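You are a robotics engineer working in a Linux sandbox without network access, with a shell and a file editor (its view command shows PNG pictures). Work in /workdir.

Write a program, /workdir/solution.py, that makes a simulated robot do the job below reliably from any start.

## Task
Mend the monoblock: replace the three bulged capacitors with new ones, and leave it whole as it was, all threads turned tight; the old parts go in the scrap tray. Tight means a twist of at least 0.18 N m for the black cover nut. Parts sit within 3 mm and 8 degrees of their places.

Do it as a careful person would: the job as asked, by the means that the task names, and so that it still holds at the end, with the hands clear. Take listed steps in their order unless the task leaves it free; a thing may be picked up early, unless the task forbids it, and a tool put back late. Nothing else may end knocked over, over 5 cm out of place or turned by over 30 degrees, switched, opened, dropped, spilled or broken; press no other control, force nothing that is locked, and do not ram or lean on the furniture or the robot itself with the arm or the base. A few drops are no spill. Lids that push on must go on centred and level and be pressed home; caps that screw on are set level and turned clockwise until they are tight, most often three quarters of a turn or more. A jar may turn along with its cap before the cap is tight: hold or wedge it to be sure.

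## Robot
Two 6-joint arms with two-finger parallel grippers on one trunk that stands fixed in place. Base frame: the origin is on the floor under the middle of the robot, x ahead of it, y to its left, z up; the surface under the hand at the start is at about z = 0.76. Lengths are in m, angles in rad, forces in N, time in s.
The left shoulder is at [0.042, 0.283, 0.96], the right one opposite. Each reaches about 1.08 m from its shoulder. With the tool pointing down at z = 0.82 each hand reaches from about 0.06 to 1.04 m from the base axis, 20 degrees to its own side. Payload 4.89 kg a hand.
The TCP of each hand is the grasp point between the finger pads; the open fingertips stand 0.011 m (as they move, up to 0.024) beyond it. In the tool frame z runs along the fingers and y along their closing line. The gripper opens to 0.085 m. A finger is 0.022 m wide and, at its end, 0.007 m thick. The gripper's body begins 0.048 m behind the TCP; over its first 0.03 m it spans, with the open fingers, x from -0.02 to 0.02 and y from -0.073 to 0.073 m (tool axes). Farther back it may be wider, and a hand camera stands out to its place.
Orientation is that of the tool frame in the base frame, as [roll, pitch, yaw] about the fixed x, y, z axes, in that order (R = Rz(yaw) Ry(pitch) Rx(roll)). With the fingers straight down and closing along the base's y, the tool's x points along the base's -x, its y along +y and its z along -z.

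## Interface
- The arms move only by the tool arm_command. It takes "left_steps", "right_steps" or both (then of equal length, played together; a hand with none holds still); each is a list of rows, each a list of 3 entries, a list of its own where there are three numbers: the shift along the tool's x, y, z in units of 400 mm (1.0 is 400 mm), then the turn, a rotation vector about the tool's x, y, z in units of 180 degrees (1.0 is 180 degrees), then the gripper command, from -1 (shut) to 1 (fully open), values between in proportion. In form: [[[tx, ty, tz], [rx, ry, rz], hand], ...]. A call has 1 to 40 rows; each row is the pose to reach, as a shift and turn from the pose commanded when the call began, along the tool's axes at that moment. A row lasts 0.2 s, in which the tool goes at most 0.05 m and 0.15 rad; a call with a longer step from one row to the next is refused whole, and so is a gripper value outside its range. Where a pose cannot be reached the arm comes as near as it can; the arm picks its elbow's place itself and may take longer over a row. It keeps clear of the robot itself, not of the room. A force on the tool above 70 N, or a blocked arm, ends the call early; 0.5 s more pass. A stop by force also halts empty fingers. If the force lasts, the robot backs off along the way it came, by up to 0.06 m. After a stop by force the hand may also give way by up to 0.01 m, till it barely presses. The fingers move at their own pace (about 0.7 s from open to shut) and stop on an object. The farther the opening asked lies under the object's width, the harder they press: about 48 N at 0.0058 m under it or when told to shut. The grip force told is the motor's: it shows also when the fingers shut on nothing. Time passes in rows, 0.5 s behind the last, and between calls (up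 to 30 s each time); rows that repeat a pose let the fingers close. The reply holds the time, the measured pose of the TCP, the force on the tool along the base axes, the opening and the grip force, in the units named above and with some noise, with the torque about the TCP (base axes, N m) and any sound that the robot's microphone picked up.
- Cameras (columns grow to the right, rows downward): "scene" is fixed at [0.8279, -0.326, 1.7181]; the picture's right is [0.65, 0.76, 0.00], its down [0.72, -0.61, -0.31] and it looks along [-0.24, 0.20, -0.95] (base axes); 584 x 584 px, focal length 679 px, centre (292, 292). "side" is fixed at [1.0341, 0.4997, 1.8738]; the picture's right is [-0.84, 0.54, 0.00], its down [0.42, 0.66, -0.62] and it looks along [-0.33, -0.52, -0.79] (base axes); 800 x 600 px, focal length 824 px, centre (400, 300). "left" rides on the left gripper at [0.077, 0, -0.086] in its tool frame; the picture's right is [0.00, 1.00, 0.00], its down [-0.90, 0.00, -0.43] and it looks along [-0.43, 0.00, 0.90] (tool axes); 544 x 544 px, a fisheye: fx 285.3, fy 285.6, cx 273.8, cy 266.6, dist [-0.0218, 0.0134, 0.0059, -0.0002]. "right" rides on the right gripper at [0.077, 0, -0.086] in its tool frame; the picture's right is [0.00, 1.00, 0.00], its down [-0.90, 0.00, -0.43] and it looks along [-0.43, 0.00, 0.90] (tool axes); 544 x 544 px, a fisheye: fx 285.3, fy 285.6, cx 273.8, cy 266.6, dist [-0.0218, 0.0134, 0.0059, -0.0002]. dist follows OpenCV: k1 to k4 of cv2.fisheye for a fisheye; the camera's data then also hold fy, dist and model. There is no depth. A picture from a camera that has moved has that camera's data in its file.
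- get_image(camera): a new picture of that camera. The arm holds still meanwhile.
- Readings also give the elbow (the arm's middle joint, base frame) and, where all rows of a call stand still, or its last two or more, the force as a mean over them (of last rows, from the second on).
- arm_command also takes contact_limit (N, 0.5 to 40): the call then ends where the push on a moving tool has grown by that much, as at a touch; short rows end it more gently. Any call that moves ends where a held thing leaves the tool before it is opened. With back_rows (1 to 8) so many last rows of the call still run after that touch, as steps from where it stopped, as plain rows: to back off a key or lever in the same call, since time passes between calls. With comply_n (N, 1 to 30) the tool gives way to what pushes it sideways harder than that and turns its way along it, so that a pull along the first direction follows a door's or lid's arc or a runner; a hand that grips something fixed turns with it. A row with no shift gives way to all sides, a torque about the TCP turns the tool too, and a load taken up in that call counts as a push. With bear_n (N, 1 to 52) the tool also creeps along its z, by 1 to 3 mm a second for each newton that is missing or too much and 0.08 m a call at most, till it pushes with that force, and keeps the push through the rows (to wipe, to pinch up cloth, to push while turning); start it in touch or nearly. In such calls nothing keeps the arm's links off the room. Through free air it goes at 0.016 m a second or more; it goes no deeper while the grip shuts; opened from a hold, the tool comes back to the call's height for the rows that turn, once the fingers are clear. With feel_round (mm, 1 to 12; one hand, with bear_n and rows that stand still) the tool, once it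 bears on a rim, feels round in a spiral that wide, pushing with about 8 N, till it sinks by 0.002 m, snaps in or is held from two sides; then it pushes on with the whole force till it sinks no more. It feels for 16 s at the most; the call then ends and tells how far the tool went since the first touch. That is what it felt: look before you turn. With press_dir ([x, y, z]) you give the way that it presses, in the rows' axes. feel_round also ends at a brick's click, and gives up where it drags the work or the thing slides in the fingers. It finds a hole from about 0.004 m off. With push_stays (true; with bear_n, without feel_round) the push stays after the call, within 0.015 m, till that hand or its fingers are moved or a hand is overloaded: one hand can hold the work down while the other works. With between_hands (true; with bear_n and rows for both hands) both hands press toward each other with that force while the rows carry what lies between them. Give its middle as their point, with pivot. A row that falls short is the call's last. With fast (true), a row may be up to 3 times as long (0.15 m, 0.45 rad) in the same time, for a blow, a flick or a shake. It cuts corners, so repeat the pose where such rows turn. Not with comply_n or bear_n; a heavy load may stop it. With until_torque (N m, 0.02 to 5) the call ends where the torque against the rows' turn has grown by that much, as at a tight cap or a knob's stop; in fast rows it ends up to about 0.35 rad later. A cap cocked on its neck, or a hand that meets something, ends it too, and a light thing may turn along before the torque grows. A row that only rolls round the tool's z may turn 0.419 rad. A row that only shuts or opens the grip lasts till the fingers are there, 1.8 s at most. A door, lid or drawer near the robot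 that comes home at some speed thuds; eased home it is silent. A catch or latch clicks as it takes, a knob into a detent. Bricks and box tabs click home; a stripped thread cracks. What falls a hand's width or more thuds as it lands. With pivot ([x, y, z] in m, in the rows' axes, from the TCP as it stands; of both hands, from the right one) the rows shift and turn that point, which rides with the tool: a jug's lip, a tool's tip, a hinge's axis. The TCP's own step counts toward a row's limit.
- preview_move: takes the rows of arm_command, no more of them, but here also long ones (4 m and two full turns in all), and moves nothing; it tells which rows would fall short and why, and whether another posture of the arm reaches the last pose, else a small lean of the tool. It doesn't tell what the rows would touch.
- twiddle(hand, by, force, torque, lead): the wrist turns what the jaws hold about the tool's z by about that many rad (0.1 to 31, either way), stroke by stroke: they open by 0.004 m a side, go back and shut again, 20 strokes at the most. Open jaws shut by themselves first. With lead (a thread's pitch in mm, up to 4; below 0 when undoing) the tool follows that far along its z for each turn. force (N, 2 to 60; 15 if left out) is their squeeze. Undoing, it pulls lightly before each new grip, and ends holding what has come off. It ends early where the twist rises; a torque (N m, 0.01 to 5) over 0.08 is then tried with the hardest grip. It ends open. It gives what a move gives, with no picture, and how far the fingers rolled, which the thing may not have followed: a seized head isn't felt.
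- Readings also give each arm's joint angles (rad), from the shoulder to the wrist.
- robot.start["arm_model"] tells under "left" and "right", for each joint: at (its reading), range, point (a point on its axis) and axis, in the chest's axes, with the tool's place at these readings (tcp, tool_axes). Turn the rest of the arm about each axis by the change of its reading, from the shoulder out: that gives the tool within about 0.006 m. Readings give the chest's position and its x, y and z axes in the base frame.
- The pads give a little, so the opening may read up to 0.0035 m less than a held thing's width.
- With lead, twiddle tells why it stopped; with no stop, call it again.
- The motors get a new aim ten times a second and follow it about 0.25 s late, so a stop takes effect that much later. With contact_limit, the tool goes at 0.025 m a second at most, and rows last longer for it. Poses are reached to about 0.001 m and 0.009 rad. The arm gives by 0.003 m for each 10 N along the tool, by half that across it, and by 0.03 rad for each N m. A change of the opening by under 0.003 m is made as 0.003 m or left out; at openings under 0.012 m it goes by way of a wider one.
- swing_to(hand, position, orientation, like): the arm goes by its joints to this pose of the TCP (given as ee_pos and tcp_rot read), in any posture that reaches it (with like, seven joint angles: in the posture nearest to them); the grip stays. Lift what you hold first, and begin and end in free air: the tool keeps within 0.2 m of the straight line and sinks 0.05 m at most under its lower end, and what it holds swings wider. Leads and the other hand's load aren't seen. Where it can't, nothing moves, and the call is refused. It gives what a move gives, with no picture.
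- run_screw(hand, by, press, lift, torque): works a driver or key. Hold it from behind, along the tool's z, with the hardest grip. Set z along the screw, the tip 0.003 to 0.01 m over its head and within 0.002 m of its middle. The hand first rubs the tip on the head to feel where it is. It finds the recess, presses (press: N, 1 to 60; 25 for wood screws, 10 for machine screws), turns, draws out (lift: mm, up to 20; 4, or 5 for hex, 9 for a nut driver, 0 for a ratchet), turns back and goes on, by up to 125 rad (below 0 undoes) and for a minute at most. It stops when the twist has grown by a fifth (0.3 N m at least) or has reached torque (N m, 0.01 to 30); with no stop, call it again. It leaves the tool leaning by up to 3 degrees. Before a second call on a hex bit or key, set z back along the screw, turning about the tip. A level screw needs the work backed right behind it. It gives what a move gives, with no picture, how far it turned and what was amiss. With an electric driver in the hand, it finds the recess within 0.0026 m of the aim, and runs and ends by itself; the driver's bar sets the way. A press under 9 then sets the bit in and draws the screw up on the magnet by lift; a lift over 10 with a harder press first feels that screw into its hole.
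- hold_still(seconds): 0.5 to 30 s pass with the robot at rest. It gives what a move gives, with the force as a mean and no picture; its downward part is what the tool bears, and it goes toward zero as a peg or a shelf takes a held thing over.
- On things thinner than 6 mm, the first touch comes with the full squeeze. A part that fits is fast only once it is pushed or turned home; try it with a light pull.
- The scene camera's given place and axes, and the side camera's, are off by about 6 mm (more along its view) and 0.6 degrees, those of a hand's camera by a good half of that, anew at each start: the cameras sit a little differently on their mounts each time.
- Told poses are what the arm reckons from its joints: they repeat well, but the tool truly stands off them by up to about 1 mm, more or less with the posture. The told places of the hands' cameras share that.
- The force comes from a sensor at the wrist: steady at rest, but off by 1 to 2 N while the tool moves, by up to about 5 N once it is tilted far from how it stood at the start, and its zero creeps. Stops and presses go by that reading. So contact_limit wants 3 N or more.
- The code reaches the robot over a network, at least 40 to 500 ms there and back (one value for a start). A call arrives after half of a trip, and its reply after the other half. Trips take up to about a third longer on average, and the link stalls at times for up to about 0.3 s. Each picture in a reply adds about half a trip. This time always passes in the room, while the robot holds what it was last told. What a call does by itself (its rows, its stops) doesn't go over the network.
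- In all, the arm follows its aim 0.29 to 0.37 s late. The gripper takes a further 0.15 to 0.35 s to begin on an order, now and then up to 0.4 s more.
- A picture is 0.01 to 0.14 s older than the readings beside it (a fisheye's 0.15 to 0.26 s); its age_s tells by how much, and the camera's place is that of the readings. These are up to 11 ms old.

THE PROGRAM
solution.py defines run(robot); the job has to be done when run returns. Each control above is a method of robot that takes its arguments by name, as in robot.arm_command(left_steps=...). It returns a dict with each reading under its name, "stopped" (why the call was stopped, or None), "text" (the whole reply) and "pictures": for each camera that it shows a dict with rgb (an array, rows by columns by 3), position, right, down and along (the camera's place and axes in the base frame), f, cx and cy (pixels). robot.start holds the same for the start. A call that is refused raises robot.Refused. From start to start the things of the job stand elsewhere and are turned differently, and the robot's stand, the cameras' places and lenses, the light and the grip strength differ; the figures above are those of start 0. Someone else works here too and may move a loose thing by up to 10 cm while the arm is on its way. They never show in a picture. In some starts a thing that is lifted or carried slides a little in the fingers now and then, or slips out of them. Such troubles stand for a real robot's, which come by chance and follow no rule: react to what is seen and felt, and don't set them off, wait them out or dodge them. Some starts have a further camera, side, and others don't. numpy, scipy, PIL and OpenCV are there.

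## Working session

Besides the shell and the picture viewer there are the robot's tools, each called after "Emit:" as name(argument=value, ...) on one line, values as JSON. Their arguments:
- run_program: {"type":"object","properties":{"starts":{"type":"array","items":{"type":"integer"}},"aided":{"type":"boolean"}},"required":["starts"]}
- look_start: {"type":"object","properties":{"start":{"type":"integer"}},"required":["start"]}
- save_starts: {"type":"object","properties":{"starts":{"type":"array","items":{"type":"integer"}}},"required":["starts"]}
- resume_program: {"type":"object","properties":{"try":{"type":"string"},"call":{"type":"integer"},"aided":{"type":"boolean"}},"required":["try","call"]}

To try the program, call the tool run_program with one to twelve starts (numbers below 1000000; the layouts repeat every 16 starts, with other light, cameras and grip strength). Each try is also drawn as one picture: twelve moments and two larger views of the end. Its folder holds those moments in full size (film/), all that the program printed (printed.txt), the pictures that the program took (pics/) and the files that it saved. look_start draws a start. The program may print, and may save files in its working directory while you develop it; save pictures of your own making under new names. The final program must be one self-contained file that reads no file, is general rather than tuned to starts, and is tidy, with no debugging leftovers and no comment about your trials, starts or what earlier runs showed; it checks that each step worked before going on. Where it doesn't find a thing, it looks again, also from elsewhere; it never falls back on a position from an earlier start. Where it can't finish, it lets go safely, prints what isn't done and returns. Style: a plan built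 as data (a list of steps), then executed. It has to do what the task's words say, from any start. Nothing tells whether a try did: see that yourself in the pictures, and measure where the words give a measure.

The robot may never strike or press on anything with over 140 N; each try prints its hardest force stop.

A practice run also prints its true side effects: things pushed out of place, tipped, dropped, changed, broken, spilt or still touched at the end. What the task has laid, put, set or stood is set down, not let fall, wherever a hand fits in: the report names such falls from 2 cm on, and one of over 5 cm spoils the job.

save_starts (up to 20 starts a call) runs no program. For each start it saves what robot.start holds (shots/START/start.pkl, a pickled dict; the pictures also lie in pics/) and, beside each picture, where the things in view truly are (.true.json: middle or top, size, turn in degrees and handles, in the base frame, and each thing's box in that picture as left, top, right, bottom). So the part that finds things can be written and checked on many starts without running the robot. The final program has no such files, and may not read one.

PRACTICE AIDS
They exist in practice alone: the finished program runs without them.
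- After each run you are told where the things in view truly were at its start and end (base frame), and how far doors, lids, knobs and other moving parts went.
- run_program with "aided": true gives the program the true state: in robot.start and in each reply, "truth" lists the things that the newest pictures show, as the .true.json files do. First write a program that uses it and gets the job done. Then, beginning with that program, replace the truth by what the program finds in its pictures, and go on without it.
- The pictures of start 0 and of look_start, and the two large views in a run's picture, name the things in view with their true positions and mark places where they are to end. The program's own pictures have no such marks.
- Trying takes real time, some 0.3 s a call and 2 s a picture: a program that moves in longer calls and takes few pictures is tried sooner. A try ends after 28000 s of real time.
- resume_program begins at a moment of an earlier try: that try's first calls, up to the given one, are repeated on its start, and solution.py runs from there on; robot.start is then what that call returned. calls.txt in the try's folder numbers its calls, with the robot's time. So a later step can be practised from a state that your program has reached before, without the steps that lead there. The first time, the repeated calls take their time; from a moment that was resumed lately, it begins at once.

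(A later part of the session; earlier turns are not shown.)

```bash
cd /workdir && ls && cat mk.sh && wc -l dev/*.py && cat tmp/ed.py
```

```text
__pycache__
dev
dev_bak1
dev_bak10
dev_bak2
dev_bak3
dev_bak4
dev_bak5
dev_bak6
dev_bak7
dev_bak8
dev_bak9
final_v1.py
final_v2.py
keep
mk.sh
pics
runs
shots
solution.py
start0
tmp
#!/bin/bash
# mk.sh [final | extra python line]
cd /workdir/dev; P="a_core.py b_hand.py c_see.py d_space.py e_things.py f_skills.py g_job.py h_run.py"
if [ "$1" = final ]; then cat $P > ../solution.py; else cat $P dbg.py > ../solution.py; echo "$1" >> ../solution.py; fi
python3 -m py_compile ../solution.py
   192 dev/a_core.py
   241 dev/b_hand.py
   244 dev/c_see.py
   199 dev/d_space.py
   178 dev/dbg.py
   445 dev/e_things.py
   221 dev/f_skills.py
   583 dev/g_job.py
    49 dev/h_run.py
    62 dev/lib0.py
    21 dev/x1.py
    49 dev/x2.py
    15 dev/x3.py
    24 dev/x4.py
  2523 total
def sub(f,a,b):
    s=open(f'/workdir/dev/{f}.py').read(); assert s.count(a)==1,(f,s.count(a),a); open(f'/workdir/dev/{f}.py','w').write(s.replace(a,b))
def between(f,a,b,new):
    s=open(f'/workdir/dev/{f}.py').read(); assert s.count(a)==1,(f,s.count(a),a); i=s.index(a); j=s.index(b,i+len(a)) if b else len(s); open(f'/workdir/dev/{f}.py','w').write(s[:i]+new+s[j:])
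```

```bash
cd /workdir && cat dev/g_job.py
```

```text
# ---------------------------------------------------------------- the job

SURVEY = [(-0.14, 0.27, 0.27, 0.0, 0.0), (-0.19, 0.13, 0.22, 0.1, -0.5), (-0.12, 0.03, 0.27, 0.8, 0.1),
          (-0.03, 0.27, 0.22, 1.4, -0.45), (0.0, 0.12, 0.29, 1.7, 0.45), (0.11, 0.04, 0.26, 2.8, 0.5),
          (0.10, 0.24, 0.25, 2.7, 0.1), (-0.02, 0.42, 0.25, 2.0, -0.1)]
LEAD = 0.001 / (2 * np.pi)
ENOUGH_TWIST, AMPLE_TWIST = 0.2, 0.27


class Job(Worker):
    def __init__(self, robot):
        self.board, self.tray, self.foams = Board(), Tray(), [Foam(0.065), Foam(0.03)]
        self.chassis, self.cover, self.bar = Chassis(pose()), Cover(pose(UP * 0.03)), Bar(pose((ROW, 0, 0.054)))
        self.nuts = [Nut(pose((0, y, LID))) for y in STUDS]
        self.bulged = [Cap("brown", shifted(Cap.upright(QUARTER), (ROW, y, CIRCUIT))) for y in SOCKETS]
        self.spares, self.views = [], []
        super().__init__(robot, [self.board, self.tray, self.chassis, self.cover, self.bar] + self.foams + self.nuts + self.bulged)

    @property
    def loose(self):
        return [cap for cap in self.spares if not cap.mounted and cap.frame is not None]

    @property
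    def fitter(self):
        """The hand that works on the capacitors."""
        return self.nearest(self.foams[0].middle())

    # ---- finding things

    def follow(self, body):
        """Puts all that is mounted where this part of the monoblock says."""
        base = body.frame @ inverse(body.seat)
        for thing in self.room.things:
            if thing.mounted:
                thing.frame = base @ thing.seat

    def find_monoblock(self, hand, spot, rise=0.05):
        """Finds it from above a spot of the chassis."""
        body = self.cover if self.cover.mounted else self.chassis
        views = self.locate(hand, body, carry(inverse(body.seat), spot), rise)
        self.follow(body)
        return views

    def sits_home(self, thing, views):
        """Whether a part shows in its seat; one that does not is taken to have fallen."""
        if thing.mounted:
            frame, match = thing.refit(views, thing.frame)
            if match < GOOD_MATCH or np.linalg.norm((frame - thing.frame)[:3, 3]) > 0.0025:
                thing.drop(thing.frame)
        return thing.mounted

    def glance(self):
        """A first, rough place of the monoblock, from the fixed cameras."""
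        names = [name for name in ("scene", "side") if name in self.link.robot.start["pictures"]]
        views = [View(self.link.call("get_image", camera=name)["pictures"][name]) for name in names]
        views += [hand.look() for hand in self.hands]
        seeds = candidates(views, self.cover.looks[0], self.room.bench + 0.042, (0.75, 0), (0.3, 0.45), 1)
        if not seeds:
            self.withdraw()
            raise Trouble("the monoblock is not to be seen")
        self.cover.frame = seeds[0]
        self.follow(self.cover)

    def survey(self):
        """Pictures from all round with both hands: they calibrate the cameras and show where everything is."""
        room, middle = self.room, self.chassis.frame @ pose(self.dice.normal(0, 0.005, 3))
        heights, self.views = [], []
        for hand in (self.left, self.right):
            side, views = np.sign(hand.chain.base[1]), []
            hand.opening = 0.085
            for x, y, z, yaw, tilt in SURVEY:
                axes = fingers_down(-side * yaw, tilt)
                tool = pose(carry(middle, (x, side * y, z)) - axes @ hand.camera[:3, 3], axes)
                self.go(hand, hand.chain.within_reach(tool, 0.01))
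                views.append(hand.look())
            hand.mount, spots = calibrate(views, room.bench + 0.005)
            for view in views:
                view.frame = view.told @ hand.mount
            heights, self.views = vec(heights, spots), self.views + views
        room.bench = bench_level(heights, room.bench)
        middle = self.chassis.frame[:3, 3] * [1, 1, 0] + UP * room.bench
        wanted = [(self.cover, 0.042, 0.15), (self.board, 0, 0.2)] + [(thing, 0, (0.25, 0.5)) for thing in [self.tray] + self.foams]
        for thing in room.things:
            thing.frame = None
        for thing, height, reach in wanted:
            if not thing.find(self.views, room, middle + UP * height, reach):
                self.glance()
                raise Trouble(f"the {thing.name} is not to be seen")
        room.open_part = block(self.board.frame, 0.195, 0.59, 0, 0.06)
        self.follow(self.cover)
        self.note_spares(self.views)
        if len(self.loose) < len(SOCKETS):
            self.hunt()

    def hunt(self):
        """Looks for the new capacitors from close by."""
        views = []
        for place in carry(self.board.frame, grid((0.15, -0.03), (0.24, 0.08, -0.08, -0.24), [0.03])):
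            views += self.circle(self.nearest(place), place, 0.12)
        self.note_spares(views)

    def note_spares(self, views):
        """Lists the loose new capacitors anew, and maps the clutter around them."""
        room, fitted = self.room, [cap for cap in self.spares if cap.mounted]
        room.things[:] = [thing for thing in room.things if thing not in self.spares]
        self.spares = fitted[:]
        for frame, match in Cap("blue").search(views, room, self.board.frame[:3, 3] + [0.06, 0, 0], (0.22, 0.5), 12):
            if match > GOOD_MATCH and len(self.spares) < len(SOCKETS) and all(apart(frame, cap.frame) > 0.015 for cap in fitted):
                self.spares.append(Cap("blue"))
                self.spares[-1].frame = frame
                self.spares[-1].read_ends(views, room)
        room.things += self.spares
        room.map(self.views, self.board, self.loose)

    # ---- the cover, the bar and other loose parts

    def crowding(self, frames, rim, wish):
        """What it costs that a thing with that rim, at each of the frames, lies near the work."""
        costs = 0.3 * (frames[:, 2, 3] < self.room.bench + BOARD_HEIGHT / 2)
        for other in self.loose + self.foams + [self.chassis, self.tray]:
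            gap = outline_distance(other.solids()[0], carry(frames, rim)).min(1)
            costs += 4 * np.maximum(wish * (0.4 if other in (self.chassis, self.tray) else 1) - gap, 0)
        return costs

    def waiting_costs(self, thing, home, frames):
        """What it costs that a part from home waits at each of the frames. A nut may roll, so it keeps off the bench's edge."""
        places, rim = frames[:, :3, 3], thing.balls()[::3, :3]
        if thing is self.cover:
            costs = self.crowding(frames, rim, 0.16)
        elif thing is self.bar:
            home = vec(self.board.frame[0, 3] - 0.085, home[1] + 0.3 * (home[1] - self.chassis.frame[1, 3]), home[2])
            costs = self.crowding(frames, rim, 0.06)
        else:
            home = vec(self.board.frame[0, 3] - 0.015, home[1:])
            costs = self.crowding(frames, rim, 0.12) + 3 * np.maximum(home[0] - places[:, 0], 0)
            costs += sum(4 * np.maximum(0.035 - outline_distance(nut.solids()[0], places), 0) for nut in self.nuts if nut is not thing)
        return costs + np.linalg.norm(places - home, axis=1)

    def put_aside(self, hand, taker=None, handy=None):
        """Sets the held part down on bare ground, out of the way; where it is handy for the taker if one is named."""
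        thing, turns = hand.held, yaw_of(self.board.frame) + np.arange(4) * QUARTER
        frames = self.room.free_spots(thing.balls()[:, :3], thing.looks[0].colour, turns, 0.012)
        costs = self.waiting_costs(thing, (hand.now @ hand.hold)[:3, 3], frames)
        if taker:
            costs += 10 * np.maximum(np.linalg.norm((frames[:, :3, 3] - taker.chain.base)[:, :2], axis=1) - 0.9, 0)
        if not self.set_down(hand, frames @ thing.resting(0.0, hand.hold), costs, handy):
            raise Trouble(f"there is no free place for the {thing.name}")
        if self.sight(thing, hand.look()) is None:
            self.locate(hand, thing)

    def lies_clear(self, thing):
        """Whether a part lies flat on the board or the bench, off the monoblock."""
        gap = outline_distance(self.chassis.solids()[0], carry(thing.frame, thing.balls()[:, :3])).min()
        return gap > 0 and thing.frame[2, 2] > 0.995 and thing.frame[2, 3] < self.room.bench + BOARD_HEIGHT + 0.004

    def grab(self, hands, thing):
        """Picks a part up in whatever way there is. Returns the hand."""
        if not (way := self.choose(hands, thing, *thing.grasps()) or self.choose(hands, thing, *thing.grasps(), least=-0.003)):
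            raise Trouble(f"the {thing.name} lies where the hands cannot take it")
        self.pick(thing, *way)
        return way[0]

    def clear_away(self, thing):
        """Finds a loose part, and moves it till it lies flat on bare ground."""
        def handy(frame):
            return any(self.room.leeway(hand, frame @ grasps[costs < 1], thing.width + 0.013).max() > 0.004 for hand in self.hands)

        grasps, costs = thing.grasps()
        for _ in range(4):
            self.locate(self.nearest(thing.middle()), thing, rise=0.06)
            if self.lies_clear(thing):
                thing.fallen = False
                return
            self.put_aside(self.grab([self.other(self.fitter), self.fitter], thing), handy=handy)
        raise Trouble(f"the {thing.name} does not come to lie flat")

    def fetch(self, hands, thing, grasps, costs, sequel=lambda hand, grasp: True):
        """Picks a loose part up in one of these ways, after moving it to a handier place if need be. Returns the hand."""
        def handy(frame):
            gaps = self.room.leeway(hands[0], frame @ grasps, thing.width + 0.013, lift=thing.clear_height + 0.02)
            return any(sequel(hands[0], grasp) for grasp in grasps[gaps > 0.004])

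        for _ in range(3):
            self.locate(hands[0] if hands[0].reaches(thing.middle()) else self.nearest(thing.middle()), thing)
            if self.lies_clear(thing) and (way := self.choose(hands, thing, grasps, costs, sequel)):
                self.pick(thing, *way)
                return way[0]
            self.put_aside(self.grab([hands[0], self.other(hands[0])], thing), hands[0], handy)
        raise Trouble(f"the {thing.name} cannot be gripped the right way")

    def hands_for(self, thing, frame):
        """Both hands, the one first that can best work with a part at a frame."""
        grasps, costs = thing.grasps()
        for limit in np.unique(costs):
            for hand in (self.other(self.fitter), self.fitter):
                if (hand.chain.joints(pose(UP * (thing.clear_height + 0.03)) @ frame @ grasps[costs <= limit])[1] > 0.004).any():
                    return hand, self.other(hand)
        raise Trouble(f"the {thing.name} is out of reach")

    def take_off(self, thing):
        """Lifts the cover or the bar off the monoblock."""
        if not thing.mounted:
            return self.clear_away(thing)
        views = self.find_monoblock(self.hands_for(thing, thing.frame)[0], carry(thing.seat, UP * thing.looks[0].high), 0.06)
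        if thing is self.bar:
            if not self.bar.find(views, self.room, reach=0.06):
                raise Trouble("the hold-down bar is not to be seen")
            if carry(inverse(self.chassis.frame), self.bar.middle())[0] < 0:
                self.turn_about()
        self.put_aside(self.grab(self.hands_for(thing, thing.frame), thing))

    def turn_about(self):
        """The sockets have turned out to be on the chassis's other side."""
        half_turn = flat_pose(0, 0, 0, np.pi)
        self.chassis.frame = self.chassis.frame @ half_turn
        for thing in [self.cover] + self.nuts:
            thing.seat = half_turn @ thing.seat
        self.follow(self.chassis)

    def bring_to_seat(self, hand, above):
        """Carries the held part to above its seat, following the monoblock if that has moved. Returns the seat's frame."""
        thing = hand.held
        view = self.bring(hand, self.chassis.frame @ thing.seat, above)
        if thing is not self.cover and self.sight(self.chassis, view) is None:
            self.find_monoblock(hand, thing.seat[:3, 3], 0.08)
            self.bring(hand, self.chassis.frame @ thing.seat, above)
        return self.chassis.frame @ thing.seat

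    def put_back(self, thing):
        """Sets the bar on its pegs or the cover on its studs."""
        def reaches_seat(hand, grasp):
            return self.room.leeway(hand, self.chassis.frame @ thing.seat @ grasp, thing.width + 0.012, [thing], above)[0] > 0

        if thing.fallen:
            self.clear_away(thing)
        above, spot = thing.clear_height + 0.016, thing.seat[:3, 3] * [1, 1, 0] + UP * CIRCUIT
        views = self.find_monoblock(self.hands_for(thing, self.chassis.frame @ thing.seat)[0], spot, 0.1)
        if thing is self.cover and not self.sits_home(self.bar, views):
            self.put_back(self.bar)
            raise Trouble("the hold-down bar had come off its pegs")
        hand = self.fetch(self.hands_for(thing, self.chassis.frame @ thing.seat), thing, *thing.grasps(), reaches_seat)
        for attempt in range(3):
            seat = self.bring_to_seat(hand, above)
            if 0.003 < self.lower(hand, seat, thing.clear_height) < above and attempt:
                hand.feel_round(10, 4)
            if abs(hand.load_above(seat)) < 0.003:
                self.release(hand, seat)
                thing.mounted = True
                return
            hand.shift(UP * (above - hand.load_above(seat)))
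        raise Trouble(f"the {thing.name} does not go down into its place")

    # ---- nuts

    def nut_work(self, nut):
        """Who turns a nut on its stud, how far the tool leans for that, and half the angle of a stroke."""
        frame = self.chassis.frame @ nut.seat
        near = self.nearest(frame[:3, 3])
        for tilt, half in ((0.0, 2.8), (-0.1, 1.0), (-0.2, 1.0)):
            for hand in (near, self.other(near)):
                tools = [self.nut_pose(hand, nut, frame, tilt, turn) for turn in np.linspace(-half, half, 15)]
                if (self.room.leeway(hand, tools, 0.034, [nut, self.cover, self.chassis]) > 0).all():
                    return hand, tilt, half
        raise Trouble("a cover nut is out of reach")

    def nut_pose(self, hand, nut, frame, tilt, turn):
        return flat_pose(*frame[:3, 3]) @ nut.grasp(hand.facing(frame[:3, 3]) + turn, tilt)

    def backed_off(self, nut):
        return nut.frame[2, 3] - (self.chassis.frame @ nut.seat)[2, 3]

    def wind(self, hand, nut, angle, lead=LEAD, rest=0, **options):
        """Turns the tool about the nut's axis, following the thread. Returns why it stopped early, or None."""
        start, before = hand.aim, hand.now
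        rolls = start[2, 2] < -0.9995 and abs(hand.hold[0, 3]) < 0.0012
        centre = carry(start, (0, 0, 0) if rolls else hand.hold[:3, 3])
        turns = vec(np.linspace(0, angle, int(abs(angle) / (0.4 if rolls else 0.14)) + 2)[1:], [angle] * rest)
        stopped = hand.play([shifted(swivelled(start, centre, turn), UP * lead * turn) for turn in turns], **options)
< truncated lines 281-292 >
...the cover nut")
        return free

    def grip_nut(self, nut, sense):
        """Takes hold of a nut on its stud, at the start of a stroke in that sense."""
        hand, tilt, half = self.nut_work(nut)
        views = self.find_monoblock(hand, carry(nut.seat, UP * 0.014), 0.04)
        frame, match = fit(views, nut.looks, nut.frame, (0.003, 0.003, 0.004, 0, 0, 0))
        if match < GOOD_MATCH:
            nut.mounted = False
            raise Trouble("a cover nut is not on its stud")
        nut.frame = frame
        grasp = inverse(frame) @ self.nut_pose(hand, nut, frame, tilt, -sense * half)
        self.hover(hand, nut, grasp, nut.width + 0.011)
        self.take_hold(hand, nut, grasp)
        return hand, half

    def unscrew(self, nut):
        if nut.mounted:
            hand, half = self.grip_nut(nut, 1)
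            for _ in range(int(80 / (2 * half))):
                if self.wind(hand, nut, 2 * half):
                    raise Trouble("a cover nut does not turn")
                if self.backed_off(nut) > 0.0025 and not hand.holds_fast():
                    self.lift(hand, nut, 0.012)
                    return self.put_aside(hand, taker=hand)
                self.regrip(hand, nut, -2 * half)
            raise Trouble("a cover nut does not come off")
        self.clear_away(nut)

    def start_thread(self, nut):
        """Sets a nut level on its stud and turns it till the thread has taken. Keeps hold of it."""
        def stud_top(scatter):
            frame = self.chassis.frame @ nut.seat @ pose(vec(self.dice.normal(0, scatter, 2), nut.clear_height))
            return flat_pose(*frame[:3, 3], yaw_of(self.nut_pose(hand, nut, frame, tilt, half) @ hand.hold))

        if nut.fallen:
            self.clear_away(nut)
        hand, tilt, half = self.nut_work(nut)
        self.find_monoblock(hand, carry(nut.seat, UP * nut.clear_height), 0.045)
        self.fetch([hand], nut, *nut.top_grasps([tilt]))
        for scatter in (0.0, 0.0004, 0.0008):
            if self.sight(self.cover, self.bring(hand, top := stud_top(scatter), 0.025)) is None:
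                self.find_monoblock(hand, carry(nut.seat, UP * nut.clear_height), 0.06)
                self.bring(hand, top := stud_top(scatter), 0.025)
            if abs(self.lower(hand, top)) < 0.004:
                self.wind(hand, nut, -2 * half)
                if hand.holds_fast():
                    hand.held, nut.mounted, nut.frame = None, True, flat_pose(*(hand.now @ hand.hold)[:3, 3])
                    self.regrip(hand, nut, 2 * half)
                    return hand, half
            hand.shift(UP * 0.015)
        raise Trouble("a cover nut does not take its thread")

    def tighten(self, hand, nut, free):
        """Turns on little by little, reading the twist at rest, till it is ample or the fingers slip. Returns the twist reached."""
        twists = [0.0]
        for _ in range(26):
            self.wind(hand, nut, -0.06 if twists[-1] < 0.7 * AMPLE_TWIST else -0.035, rest=2)
            twists.append(hand.twist - free)
            if (twist := np.mean(twists[-2:])) > AMPLE_TWIST:
                return twist
        return np.convolve(twists[:-6], np.ones(3) / 3).max()

    def screw_on(self, nut):
        hand, half = self.grip_nut(nut, -1) if nut.mounted else self.start_thread(nut)
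        start = yaw_of(hand.aim)

        def back():
            return self.regrip(hand, nut, (start - yaw_of(hand.aim) + 0.2) % (2 * np.pi) - 0.2)

        for _ in range(int(70 / (2 * half))):
            if self.wind(hand, nut, -2 * half, until_torque=0.12) and (twist := self.tighten(hand, nut, back())) > ENOUGH_TWIST:
                hand.grip(nut.width + 0.011)
                hand.slide(backed(hand.aim, 0.025), 0.014)
                if self.backed_off(nut) > 0.003:
                    raise Trouble("a cover nut binds above the cover")
                print(f"A cover nut is tight, at {twist:.2f} N m.")
                return
            back()
        raise Trouble("a cover nut does not get tight")

    # ---- bulged capacitors

    def pull(self, hand, cap):
        """Pulls a capacitor out of its socket while the other hand holds the chassis down."""
        holder = self.other(hand)
        self.find_monoblock(hand, carry(cap.seat, -UP * Cap.HALF), 0.06)
        rests, levers = self.chassis.rests(cap.seat[1, 3])
        leeway = np.min([self.room.leeway(holder, pose(UP * z) @ rests, 0.0) for z in (0.006, 0.012)], 0)
        merits = np.minimum(levers, 1.0) + 60 * np.minimum(leeway, 0.0055) - 0.4 * rests[:, 2, 2]
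        rests, merits = pose(UP * 0.012) @ rests[leeway > 0.003], merits[leeway > 0.003]
        holding = [np.vstack([arm_balls(holder, t, 0.0) for t in (shifted(rest, -UP * 0.012), rest, backed(rest, HOVER))]) for rest in rests]
        grasps, costs = cap.top_grasps()
        tools, opening = cap.frame @ grasps, Cap.width + 0.012
        costs += 0.4 * tools[:, 1, 0] * np.sign(holder.chain.base[1]) - 2 * tools[:, 1, 2] * np.sign(holder.chain.base[1])
        costs += 0.2 * self.dice.random(len(costs)) + 10 * (self.room.leeway(hand, tools, opening, [cap], 0.025) < 0.003)
        pairs = []
        for k in np.argsort(costs)[:min(16, (costs < 5).sum())]:
            pulling = np.vstack([arm_balls(hand, shifted(tools[k], UP * z), Cap.width) for z in (0, 0.022)])
            gaps = np.array([ball_gap(balls, pulling) for balls in holding])
            pairs += [(30 * min(gap, 0.018) + merit, grasps[k], rest) for gap, merit, rest in zip(gaps, merits, rests) if gap > 0.005]
        if not pairs:
            raise Trouble("the two hands find no room at a bulged capacitor")
        _, grasp, rest = max(pairs, key=lambda pair: pair[0])
        self.hover(hand, cap, grasp, opening)
        self.take_hold(hand, cap, grasp)
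        holder.opening = 0.0
        self.go(holder, backed(rest, HOVER), alone=False)
        try:
            holder.slide(rest, 0.014)
            holder.press(32)
            self.lift(hand, cap, 0.022, limit=40, step=0.002)
        finally:
            holder.play([rest] + straight(rest, backed(rest, HOVER), 0.014))

    def discard(self, hand, contents):
        """Sets the held capacitor down in the tray, away from its contents, so that it topples across the tray."""
        spots = grid(np.linspace(-0.048, 0.048, 13), (0, -0.012, 0.012), [0.004])
        ways = [hand.held.resting(yaw, hand.hold) for yaw in (QUARTER, -QUARTER, 0, np.pi)]
        room = np.minimum(cdist(spots, contents).min(1, initial=1), 0.04)
        costs = (np.abs(spots[:, 1]) / 2 - room - np.abs(spots[:, 0]) / 10)[:, None] + (0, 0, 0.02, 0.02)
        if not self.set_down(hand, self.tray.frame @ spread(ways, spots), costs.ravel(), base=self.tray):
            raise Trouble("there is no free place in the scrap tray")

    def scrap(self, cap):
        hand = self.fitter
        for _ in range(3):
            contents = self.tray.contents(self.locate(hand, self.tray, rise=0.07))
            grown, self.tray.filled = len(contents) - self.tray.filled, len(contents)
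            if not cap.mounted:
                if grown > 35:
                    cap.frame = None
                    return
                self.locate(hand, cap, outside=self.tray.solids())
                cap.mounted = np.linalg.norm(cap.middle() - (self.chassis.frame @ cap.seat)[:3, 3]) < 0.004
            if cap.mounted:
                self.pull(hand, cap)
            elif way := self.choose([hand], cap, *cap.grasps()) or self.choose([hand], cap, *cap.top_grasps()):
                self.pick(cap, *way)
            else:
                break
            self.discard(hand, contents)
        raise Trouble("a bulged capacitor is not in the scrap tray")

    # ---- new capacitors

    def examine(self):
        """Looks closely at the handiest new capacitor. Returns it, and whether it stands with its stripe showing."""
        def effort(cap):
            moves = 0 if cap.standing else 1 if self.choose([self.fitter], cap, *cap.slanted_grasps(), least=0.0015) else 2
            return 3 * (cap.tries > 3) + moves + apart(cap.frame, self.foams[0].frame)

        if not self.loose or min(cap.tries for cap in self.loose) > 6:
            self.hunt()
        if not self.loose:
            raise Trouble("no new capacitor is to be seen")
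        cap = min(self.loose, key=effort)
        cap.tries += 4
        views = self.locate(self.fitter if self.fitter.reaches(cap.middle()) else self.nearest(cap.middle()), cap)
        cap.tries -= 3
        cap.read_ends(views, self.room)
        if outline_distance(self.board.solids()[0], cap.middle()) > -0.02:
            self.room.map(self.views + views, self.board, self.loose)
        marked = cap.read_stripe(views, cap.frame) if cap.standing else None
        cap.frame = cap.frame if marked is None else marked
        return cap, marked is not None

    def stripe_shows(self, hand):
        """Reads which way the held capacitor's stripe faces; tells whether that could be done."""
        view = self.check_hold(hand)
        view.usable[:] = 1
        if (marked := hand.held.read_stripe([view], view.tool @ hand.hold)) is not None:
            hand.hold = inverse(view.tool) @ marked
        return marked is not None

    def foam_berth(self, hand, hold):
        """A frame in a foam strip at which the hand can stand a capacitor that it holds so, or None."""
        frames = np.concatenate([foam.berths() for foam in self.foams])
        return next(self.berths(hand, hold, Cap.width + 0.016, frames, np.zeros(len(frames))), None)

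    def stand(self, hand):
        """Stands the held capacitor with its pins in a foam strip's slot; tells whether that could be done.
        A top that is too dark to be read is first turned up to the light."""
        if not self.stripe_shows(hand) and hand.hold[2, 2] < 0.9:
            if (upright := self.foam_berth(hand, hand.hold)) is None:
                return False
            self.bring(hand, upright, Cap.PINS + 0.02)
            if not self.stripe_shows(hand):
                return False
        for foam in self.foams:
            frames = foam.berths()
            if self.set_down(hand, frames, self.crowding(frames, np.zeros((1, 3)), 0.12), base=foam, clear=Cap.PINS):
                return True
        return False

    def lay_out(self, hand):
        """Lays the held capacitor on the board where the fitter can take it at a slant."""
        rim, slant = heading(np.arange(8) * np.pi / 4) * 0.03, cap_grasp(0.0, 0.91 if hand.hold[2, 2] > -0.75 else 2.35, 1, 0, 0)
        spots = self.room.free_spots(rim, "blue", [0.0], 0.004)
        costs = self.crowding(spots, rim, 0.03) + np.linalg.norm(spots[:, :3, 3] - self.foams[0].middle(), axis=1)
        frames = spread([hand.held.resting(yaw, hand.hold) for yaw in np.arange(12) * np.pi / 6], spots[:, :3, 3])

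        def handy(frame):
            return self.room.leeway(self.fitter, axial_frame(frame[:3, 3], frame[:3, 2]) @ slant, 0.04)[0] > 0.005

        if not self.set_down(hand, frames, np.repeat(costs, 12) + 0.02 * self.dice.random(len(frames)), handy):
            raise Trouble("there is no free place for a new capacitor")

    def move_on(self, cap):
        """Brings a new capacitor a step nearer to standing in the foam."""
        hands = [self.fitter, self.other(self.fitter)]

        def stands(hand, grasp):
            return self.foam_berth(hand, inverse(grasp)) is not None

        if cap.misses < 2 and (way := self.choose(hands, cap, *cap.slanted_grasps(), stands, 0.0015)):
            self.pick(cap, *way)
            if not self.stand(way[0]):
                self.lay_out(way[0])
        elif way := self.choose(hands, cap, *cap.grasps()) or self.choose(hands, cap, *cap.grasps(), least=-0.003):
            self.pick(cap, *way)
            self.lay_out(way[0])
        else:
            cap.tries += 3
            raise Trouble("a new capacitor lies where the hands cannot take it")

    def push_home(self, hand, seat, force):
        """Feels the held capacitor's pins into their holes and pushes till it snaps in. Tells whether it is home."""
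        snapped = hand.feel_round(force, 3)
        for harder in (force, 40, 50):
            if not snapped and hand.load_above(seat) < Cap.PINS - 0.0025:
                snapped = hand.bear(harder)
        hand.ease()
        return snapped or hand.load_above(seat) < 0 and hand.holds_fast()

    def plug_in(self, hand, cap):
        for force in (30, 30, 38, 38, 45):
            seat = self.bring_to_seat(hand, 0.024)
            if self.lower(hand, seat, Cap.PINS) < Cap.PINS + 0.003 and self.push_home(hand, seat, force):
                self.release(hand, seat)
                cap.mounted = True
                return
            hand.shift(UP * 0.015)
        raise Trouble("a new capacitor does not go into its socket")

    def fit_new(self, y):
        hand, top = self.fitter, (ROW, y, CIRCUIT + 2 * Cap.HALF)
        for _ in range(8):
            if cap := next((cap for cap in self.spares if cap.mounted and cap.seat[1, 3] == y), None):
                if self.sits_home(cap, self.find_monoblock(hand, top, 0.06)):
                    return
                raise Trouble("a new capacitor does not sit home")
            cap, marked = self.examine()
            if marked:
                cap.seat = self.chassis.socket(self.find_monoblock(hand, top, 0.06), y)
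                seat = self.chassis.frame @ cap.seat
                if way := self.choose([hand], cap, *cap.top_grasps(), lambda hand, grasp: self.room.leeway(
                        hand, seat @ grasp, Cap.width + 0.012, [cap])[0] > 0.002):
                    self.pick(cap, *way)
                    self.plug_in(hand, cap)
                    continue
            self.move_on(cap)
        raise Trouble("no new capacitor could be brought to its socket")

    # ---- after trouble

    def let_go(self):
        """Brings both hands into free air, empty."""
        for hand in self.hands:
            if not hand.held and self.room.clearance([hand.now], hand.balls())[0] < 0.02:
                hand.relax()
                hand.grip(min(hand.width + 0.008, 0.085))
                hand.slide(hand.chain.within_reach(backed(hand.aim, 0.03)), 0.005, contact_limit=15)
        for hand in self.hands:
            if hand.held in self.bulged:
                self.discard(hand, self.tray.contents(self.locate(hand, self.tray, rise=0.07)))
            elif hand.held in self.spares:
                if not self.stand(hand):
                    self.lay_out(hand)
            elif hand.held:
                self.put_aside(hand)

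    def set_down_anywhere(self):
        for hand in self.hands:
            if hand.held:
                hand.feel(-UP * 0.25)
                self.release(hand, hand.now @ hand.hold)

    def withdraw(self):
        for hand in self.hands:
            self.park(hand)
```

```bash
cd /workdir && cat dev/f_skills.py && sed -n 276,296p dev/g_job.py
```

```text
# ---------------------------------------------------------------- handling

class Worker:
    """Both arms at the bench: going, looking, picking up and setting down."""

    def __init__(self, robot, things):
        self.link = Link(robot)
        self.hands = self.right, self.left = Hand(self.link, "right"), Hand(self.link, "left")
        self.room = Room(0.76, things)
        self.dice = np.random.default_rng(0)

    def other(self, hand):
        return self.left if hand is self.right else self.right

    def nearest(self, point):
        return min(self.hands, key=lambda hand: np.linalg.norm(point - hand.chain.base))

    def park(self, hand):
        place = pose(self.room.parking(hand.chain.base[1]), fingers_down())
        if apart(hand.aim, place) > 0.02:
            self.go(hand, place, alone=False)

    def free_fingers(self, hand):
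        """Rises, with the fingers still, till they have room to go to the opening asked."""
        tools = [shifted(hand.aim, UP * z) for z in np.arange(0, 0.08, 0.01)]
        least = min(self.room.clearance(hand.aim, hand.balls()) - 0.001, 0.004)
        if rise := np.argmax(self.room.clearance(tools, hand.sweep()) > least):
            asked, hand.opening = hand.opening, hand.width
            hand.slide(hand.chain.within_reach(tools[rise], 0.002), 0.02)
            hand.opening = asked

    def go(self, hand, goal, alone=True):
        other = self.other(hand)
        if alone:
            self.park(other)
        if np.linalg.norm(hand.aim[:3, 3] - hand.now[:3, 3]) > 0.002 and abs(hand.push) < 3:
            hand.aim = pose(hand.now[:3, 3], hand.aim[:3, :3])
        self.free_fingers(hand)
        way = [hand.aim] + route(self.room, hand, goal, arm_balls(other, other.now, other.width))
        if stopped := hand.play(way[1:]):
            reached = np.argmin(np.abs(np.array(way) - hand.now).sum((1, 2)))
            hand.slide(way[max(reached - 1, 0)], 0.01)
            raise Trouble(f"the {hand.side} arm was stopped on its way: {stopped}")

    # ---- looking

    def circle(self, hand, point, rise):
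        """Pictures of a point from three sides."""
        if not hand.held:
            hand.opening = 0.085
        above = pose(point + UP * rise, fingers_down(hand.facing(point)))
        for _ in range(30):
            above = hand.chain.within_reach(above, 0.006)
            tools = [swivelled(above, above[:3, 3], turn) for turn in np.linspace(-2, 2, 11)]
            if self.room.clearance(tools, hand.balls(0.085)).min() > 0.012:
                break
            above = shifted(above, UP * 0.008)
        if abs(wrap(yaw_of(hand.aim) - yaw_of(tools[0]))) > abs(wrap(yaw_of(hand.aim) - yaw_of(tools[-1]))):
            tools.reverse()
        self.go(hand, tools[0])
        views = [hand.look()]
        for part in (tools[1:6], tools[6:]):
            hand.play(part + part[-1:])
            views.append(hand.look())
        for view in views if hand.held else []:
            view.hide_load(hand.load_balls())
        return views

    def locate(self, hand, thing, spot=None, rise=0.05, outside=()):
        """Finds a thing from close by, above a spot of it. If it is not where it was, it is sought from higher up,
        and what shows from there counts only once a close look bears it out."""
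        last, refuted = thing.frame, []
        for higher in (0.0, 0.07, 0.14):
            for afar in (higher, 0.0, 0.0):
                known = thing.frame
                views = self.circle(hand, thing.middle() if spot is None else carry(known, spot), rise + afar)
                if not thing.find(views, self.room, reach=0.13 + afar, outside=[*outside, *refuted]):
                    break
                if not afar and np.linalg.norm((thing.frame - known)[:3, 3]) < 0.025:
                    return views
            refuted += [] if thing.frame is last else [block(thing.frame, *post(0.015, 0))]
            thing.frame = last
        raise Trouble(f"the {thing.name} is not to be seen")

    def sight(self, thing, view):
        """The thing's frame as one picture shows it; None if it is not where it is known to be."""
        frame, match = fit([view], thing.looks, thing.frame, (0.005, 0.005, 0.0001, 0, 0, 0.05), 0.006, np.eye(3))
        return frame if match > 0.6 * GOOD_MATCH and apart(frame, thing.frame) < thing.play * (1 + thing.fallen) else None

    def check_hold(self, hand):
        """Measures how the held thing sits in the fingers. Returns the picture."""
        view, slack = hand.look(), (0.003, 0.0004, 0.0015, 0.003, 0.04, 0.003)
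        fits = [fit([view], hand.held.held_looks(), shifted(view.tool @ hand.hold, -UP * sag), slack, 0.006, view.tool[:3, :3])
                for sag in hand.held.sags]
        frame, match = next(one for one in fits if one[1] > max(match for _, match in fits) - 0.1)
        if match > GOOD_MATCH:
            hand.hold = inverse(view.tool) @ frame
        return view

    # ---- picking up

    def choose(self, hands, thing, grasps, costs, sequel=None, least=0.0005):
        """The cheapest clear way to take a thing, for which the sequel finds a way on: hand, grasp, opening."""
        options = []
        spans = np.array([thing.span(grasp) for grasp in grasps])
        for rank, hand in enumerate(hands):
            for span in np.unique(spans):
                for play, cost in ((0.013, 0.0), (0.005, 0.25)):
                    k = np.flatnonzero(spans == span)
                    tools = thing.frame @ grasps[k]
                    gaps = self.room.leeway(hand, tools, span + play, [thing], thing.clear_height + 0.016)
                    prices = (costs[k] + cost + 0.5 * rank + 120 * np.maximum(0.004 - gaps, 0)
                              + 0.03 * np.abs(hand.chain.joints(tools)[0][:, 5]) + (0.1 + 0.5 * thing.misses) * self.dice.random(len(k)))
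                    options += [(price, hand, grasps[i], span + play) for price, i, gap in zip(prices, k, gaps) if gap > least]
        for _, hand, grasp, opening in sorted(options, key=lambda option: option[0])[:60]:
            if sequel is None or sequel(hand, grasp):
                return hand, grasp, opening
        return None

    def hover(self, hand, thing, grasp, opening):
        """Goes before a thing and makes sure that it is still there."""
        hand.opening = opening
        thing.misses += 1
        self.go(hand, backed(thing.frame @ grasp, HOVER))
        view = hand.look()
        if all(self.sight(part, view) is None for part in self.room.things if part is thing or part.mounted and thing.mounted):
            raise Trouble(f"the {thing.name} is no longer where it was")

    def take_hold(self, hand, thing, grasp):
        """From hovering: goes in, gently, and shuts the fingers on the thing."""
        target, span = thing.frame @ grasp, thing.span(grasp)
        tips = UP * tip_depth(span)
        hand.settle(backed(target, HOVER), tips, 0.0012)
        blocked = hand.shift(target[:3, 2] * (HOVER - 0.022), 0.01, contact_limit=5)
        if not blocked:
            hand.settle(backed(target, 0.022), tips, 0.0006)
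            blocked = hand.feel(target[:3, 2] * 0.022, 0.003)
        if blocked:
            if (target[:3, 3] - hand.now[:3, 3]) @ target[:3, 2] > 0.0025:
                raise Trouble(f"something is in the fingers' way to the {thing.name}")
            hand.shift(UP * 0.001)
        hand.unladen = hand.push
        if not hand.pinch(span):
            raise Trouble(f"the fingers did not close on the {thing.name}")
        hand.hold, thing.misses = inverse(grasp), 0
        hand.hold[[0, 2], 3] = (inverse(hand.now) @ thing.frame)[[0, 2], 3]

    def lift(self, hand, thing, by, limit=15, step=0.004):
        """Lifts what the fingers grip; lets it back if it does not come free."""
        start, was = hand.aim, (thing.frame, thing.mounted)
        hand.held, hand.held_width, thing.frame, thing.mounted = thing, hand.width, None, False
        stopped = hand.shift(UP * by, step, contact_limit=limit)
        if stopped and not hand.heard("pop") or hand.push < hand.unladen - 8:
            hand.held, (thing.frame, thing.mounted) = None, was
            hand.slide(start, step, contact_limit=limit)
            raise Trouble(f"the {thing.name} does not come free")

    def pick(self, thing, hand, grasp, opening):
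        self.hover(hand, thing, grasp, opening)
        self.take_hold(hand, thing, grasp)
        self.lift(hand, thing, thing.clear_height + 0.012)

    # ---- setting down

    def berths(self, hand, hold, opening, frames, costs, sequel=None):
        """Those of the frames at which the hand can set down a thing that it holds so, the cheapest first."""
        joints, spare = hand.chain.joints(frames @ inverse(hold))
        order = np.argsort(costs + 0.02 * np.abs(joints[:, 5] - hand.chain.joints(hand.aim)[0][5]))
        frames = frames[order[spare[order] > 0.004]]
        for batch in np.array_split(frames[:2000], min(len(frames) // 100 + 1, 20)):
            gaps = self.room.leeway(hand, pose(UP * 0.004) @ batch @ inverse(hold), opening)
            yield from (frame for frame in batch[gaps > 0.004] if sequel is None or sequel(frame))

    def bring(self, hand, frame, above):
        """Carries the held thing to above a frame. Returns a picture of what is around it."""
        self.go(hand, hand.chain.within_reach(shifted(frame @ inverse(hand.hold), UP * above), 0.002))
        view = self.check_hold(hand)
        view.hide_load(hand.load_balls())
        return view

    def lower(self, hand, frame, clear=0.0):
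        """Lowers the held thing to a frame till it bears. Returns how far above the frame that was."""
        near = shifted(frame @ inverse(hand.hold), UP * (clear + 0.005))
        hand.slide(shifted(near, (hand.aim[:3, 3] - near[:3, 3]) * [0, 0, 1]))
        hand.unladen = hand.push
        if not hand.slide(near, 0.005, contact_limit=5) and hand.push < hand.unladen + 3:
            hand.settle(near, hand.hold[:3, 3])
            hand.feel(-UP * (clear + 0.013), 0.0015, 3.0)
        return hand.load_above(frame)

    def release(self, hand, frame):
        """Opens the fingers and draws them back."""
        thing, hand.held = hand.held, None
        thing.frame = frame
        hand.relax()
        hand.grip(hand.width + 0.012)
        hand.slide(hand.chain.within_reach(backed(hand.aim, HOVER), 0.002), 0.014)

    def set_down(self, hand, frames, costs, sequel=None, base=None, clear=0.0):
        """Sets the held thing down at one of the frames, which may lie on a base. Tells whether one would do."""
        tried, heights, known, sidesteps = [], [], base and base.frame, (0, 0.001, -0.001, 0.0005)
        for frame in self.berths(hand, hand.hold, hand.width + 0.016, frames, costs, sequel):
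            if len(tried) < len(sidesteps) and all(apart(frame, other) > 0.015 for other in tried):
                tried.append(frame)
                view = self.bring(hand, frame, clear + 0.02)
                if base:
                    if (seen := self.sight(base, view)) is None:
                        self.locate(hand, base)
                        if apart(known, seen := base.frame) > 0.002:
                            raise Trouble(f"the {base.name} is no longer where it was")
                        self.bring(hand, frame, clear + 0.02)
                    frame = seen @ pose((sidesteps[len(heights)], 0, 0)) @ inverse(known) @ frame
                heights.append(self.lower(hand, frame, clear))
                level_ground = not clear and len(heights) > 1 and np.ptp(heights[-2:]) < 0.0015 and heights[-1] > -0.007
                if abs(heights[-1]) < (0.003 if clear else 0.004) or level_ground:
                    self.release(hand, frame)
                    return True
                hand.shift(UP * 0.015)
        return False
        start, before = hand.aim, hand.now
        rolls = start[2, 2] < -0.9995 and abs(hand.hold[0, 3]) < 0.0012
        centre = carry(start, (0, 0, 0) if rolls else hand.hold[:3, 3])
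        turns = vec(np.linspace(0, angle, int(abs(angle) / (0.4 if rolls else 0.14)) + 2)[1:], [angle] * rest)
        stopped = hand.play([shifted(swivelled(start, centre, turn), UP * lead * turn) for turn in turns], **options)
        if nut.frame is not None:
            nut.frame = shifted(nut.frame, UP * lead * (angle + wrap(yaw_of(hand.now) - yaw_of(before) - angle)))
        return stopped

    def regrip(self, hand, nut, angle):
        """Turns the open fingers round the nut and grips again. Returns the twist that they read while free."""
        hand.grip(nut.width + 0.009)
        free = hand.twist
        self.wind(hand, nut, angle, 0.0)
        free, hand.unladen = (free + hand.twist) / 2, hand.push
        if not hand.pinch(nut.width):
            raise Trouble("the fingers have lost the cover nut")
        return free

    def grip_nut(self, nut, sense):
        """Takes hold of a nut on its stud, at the start of a stroke in that sense."""
```

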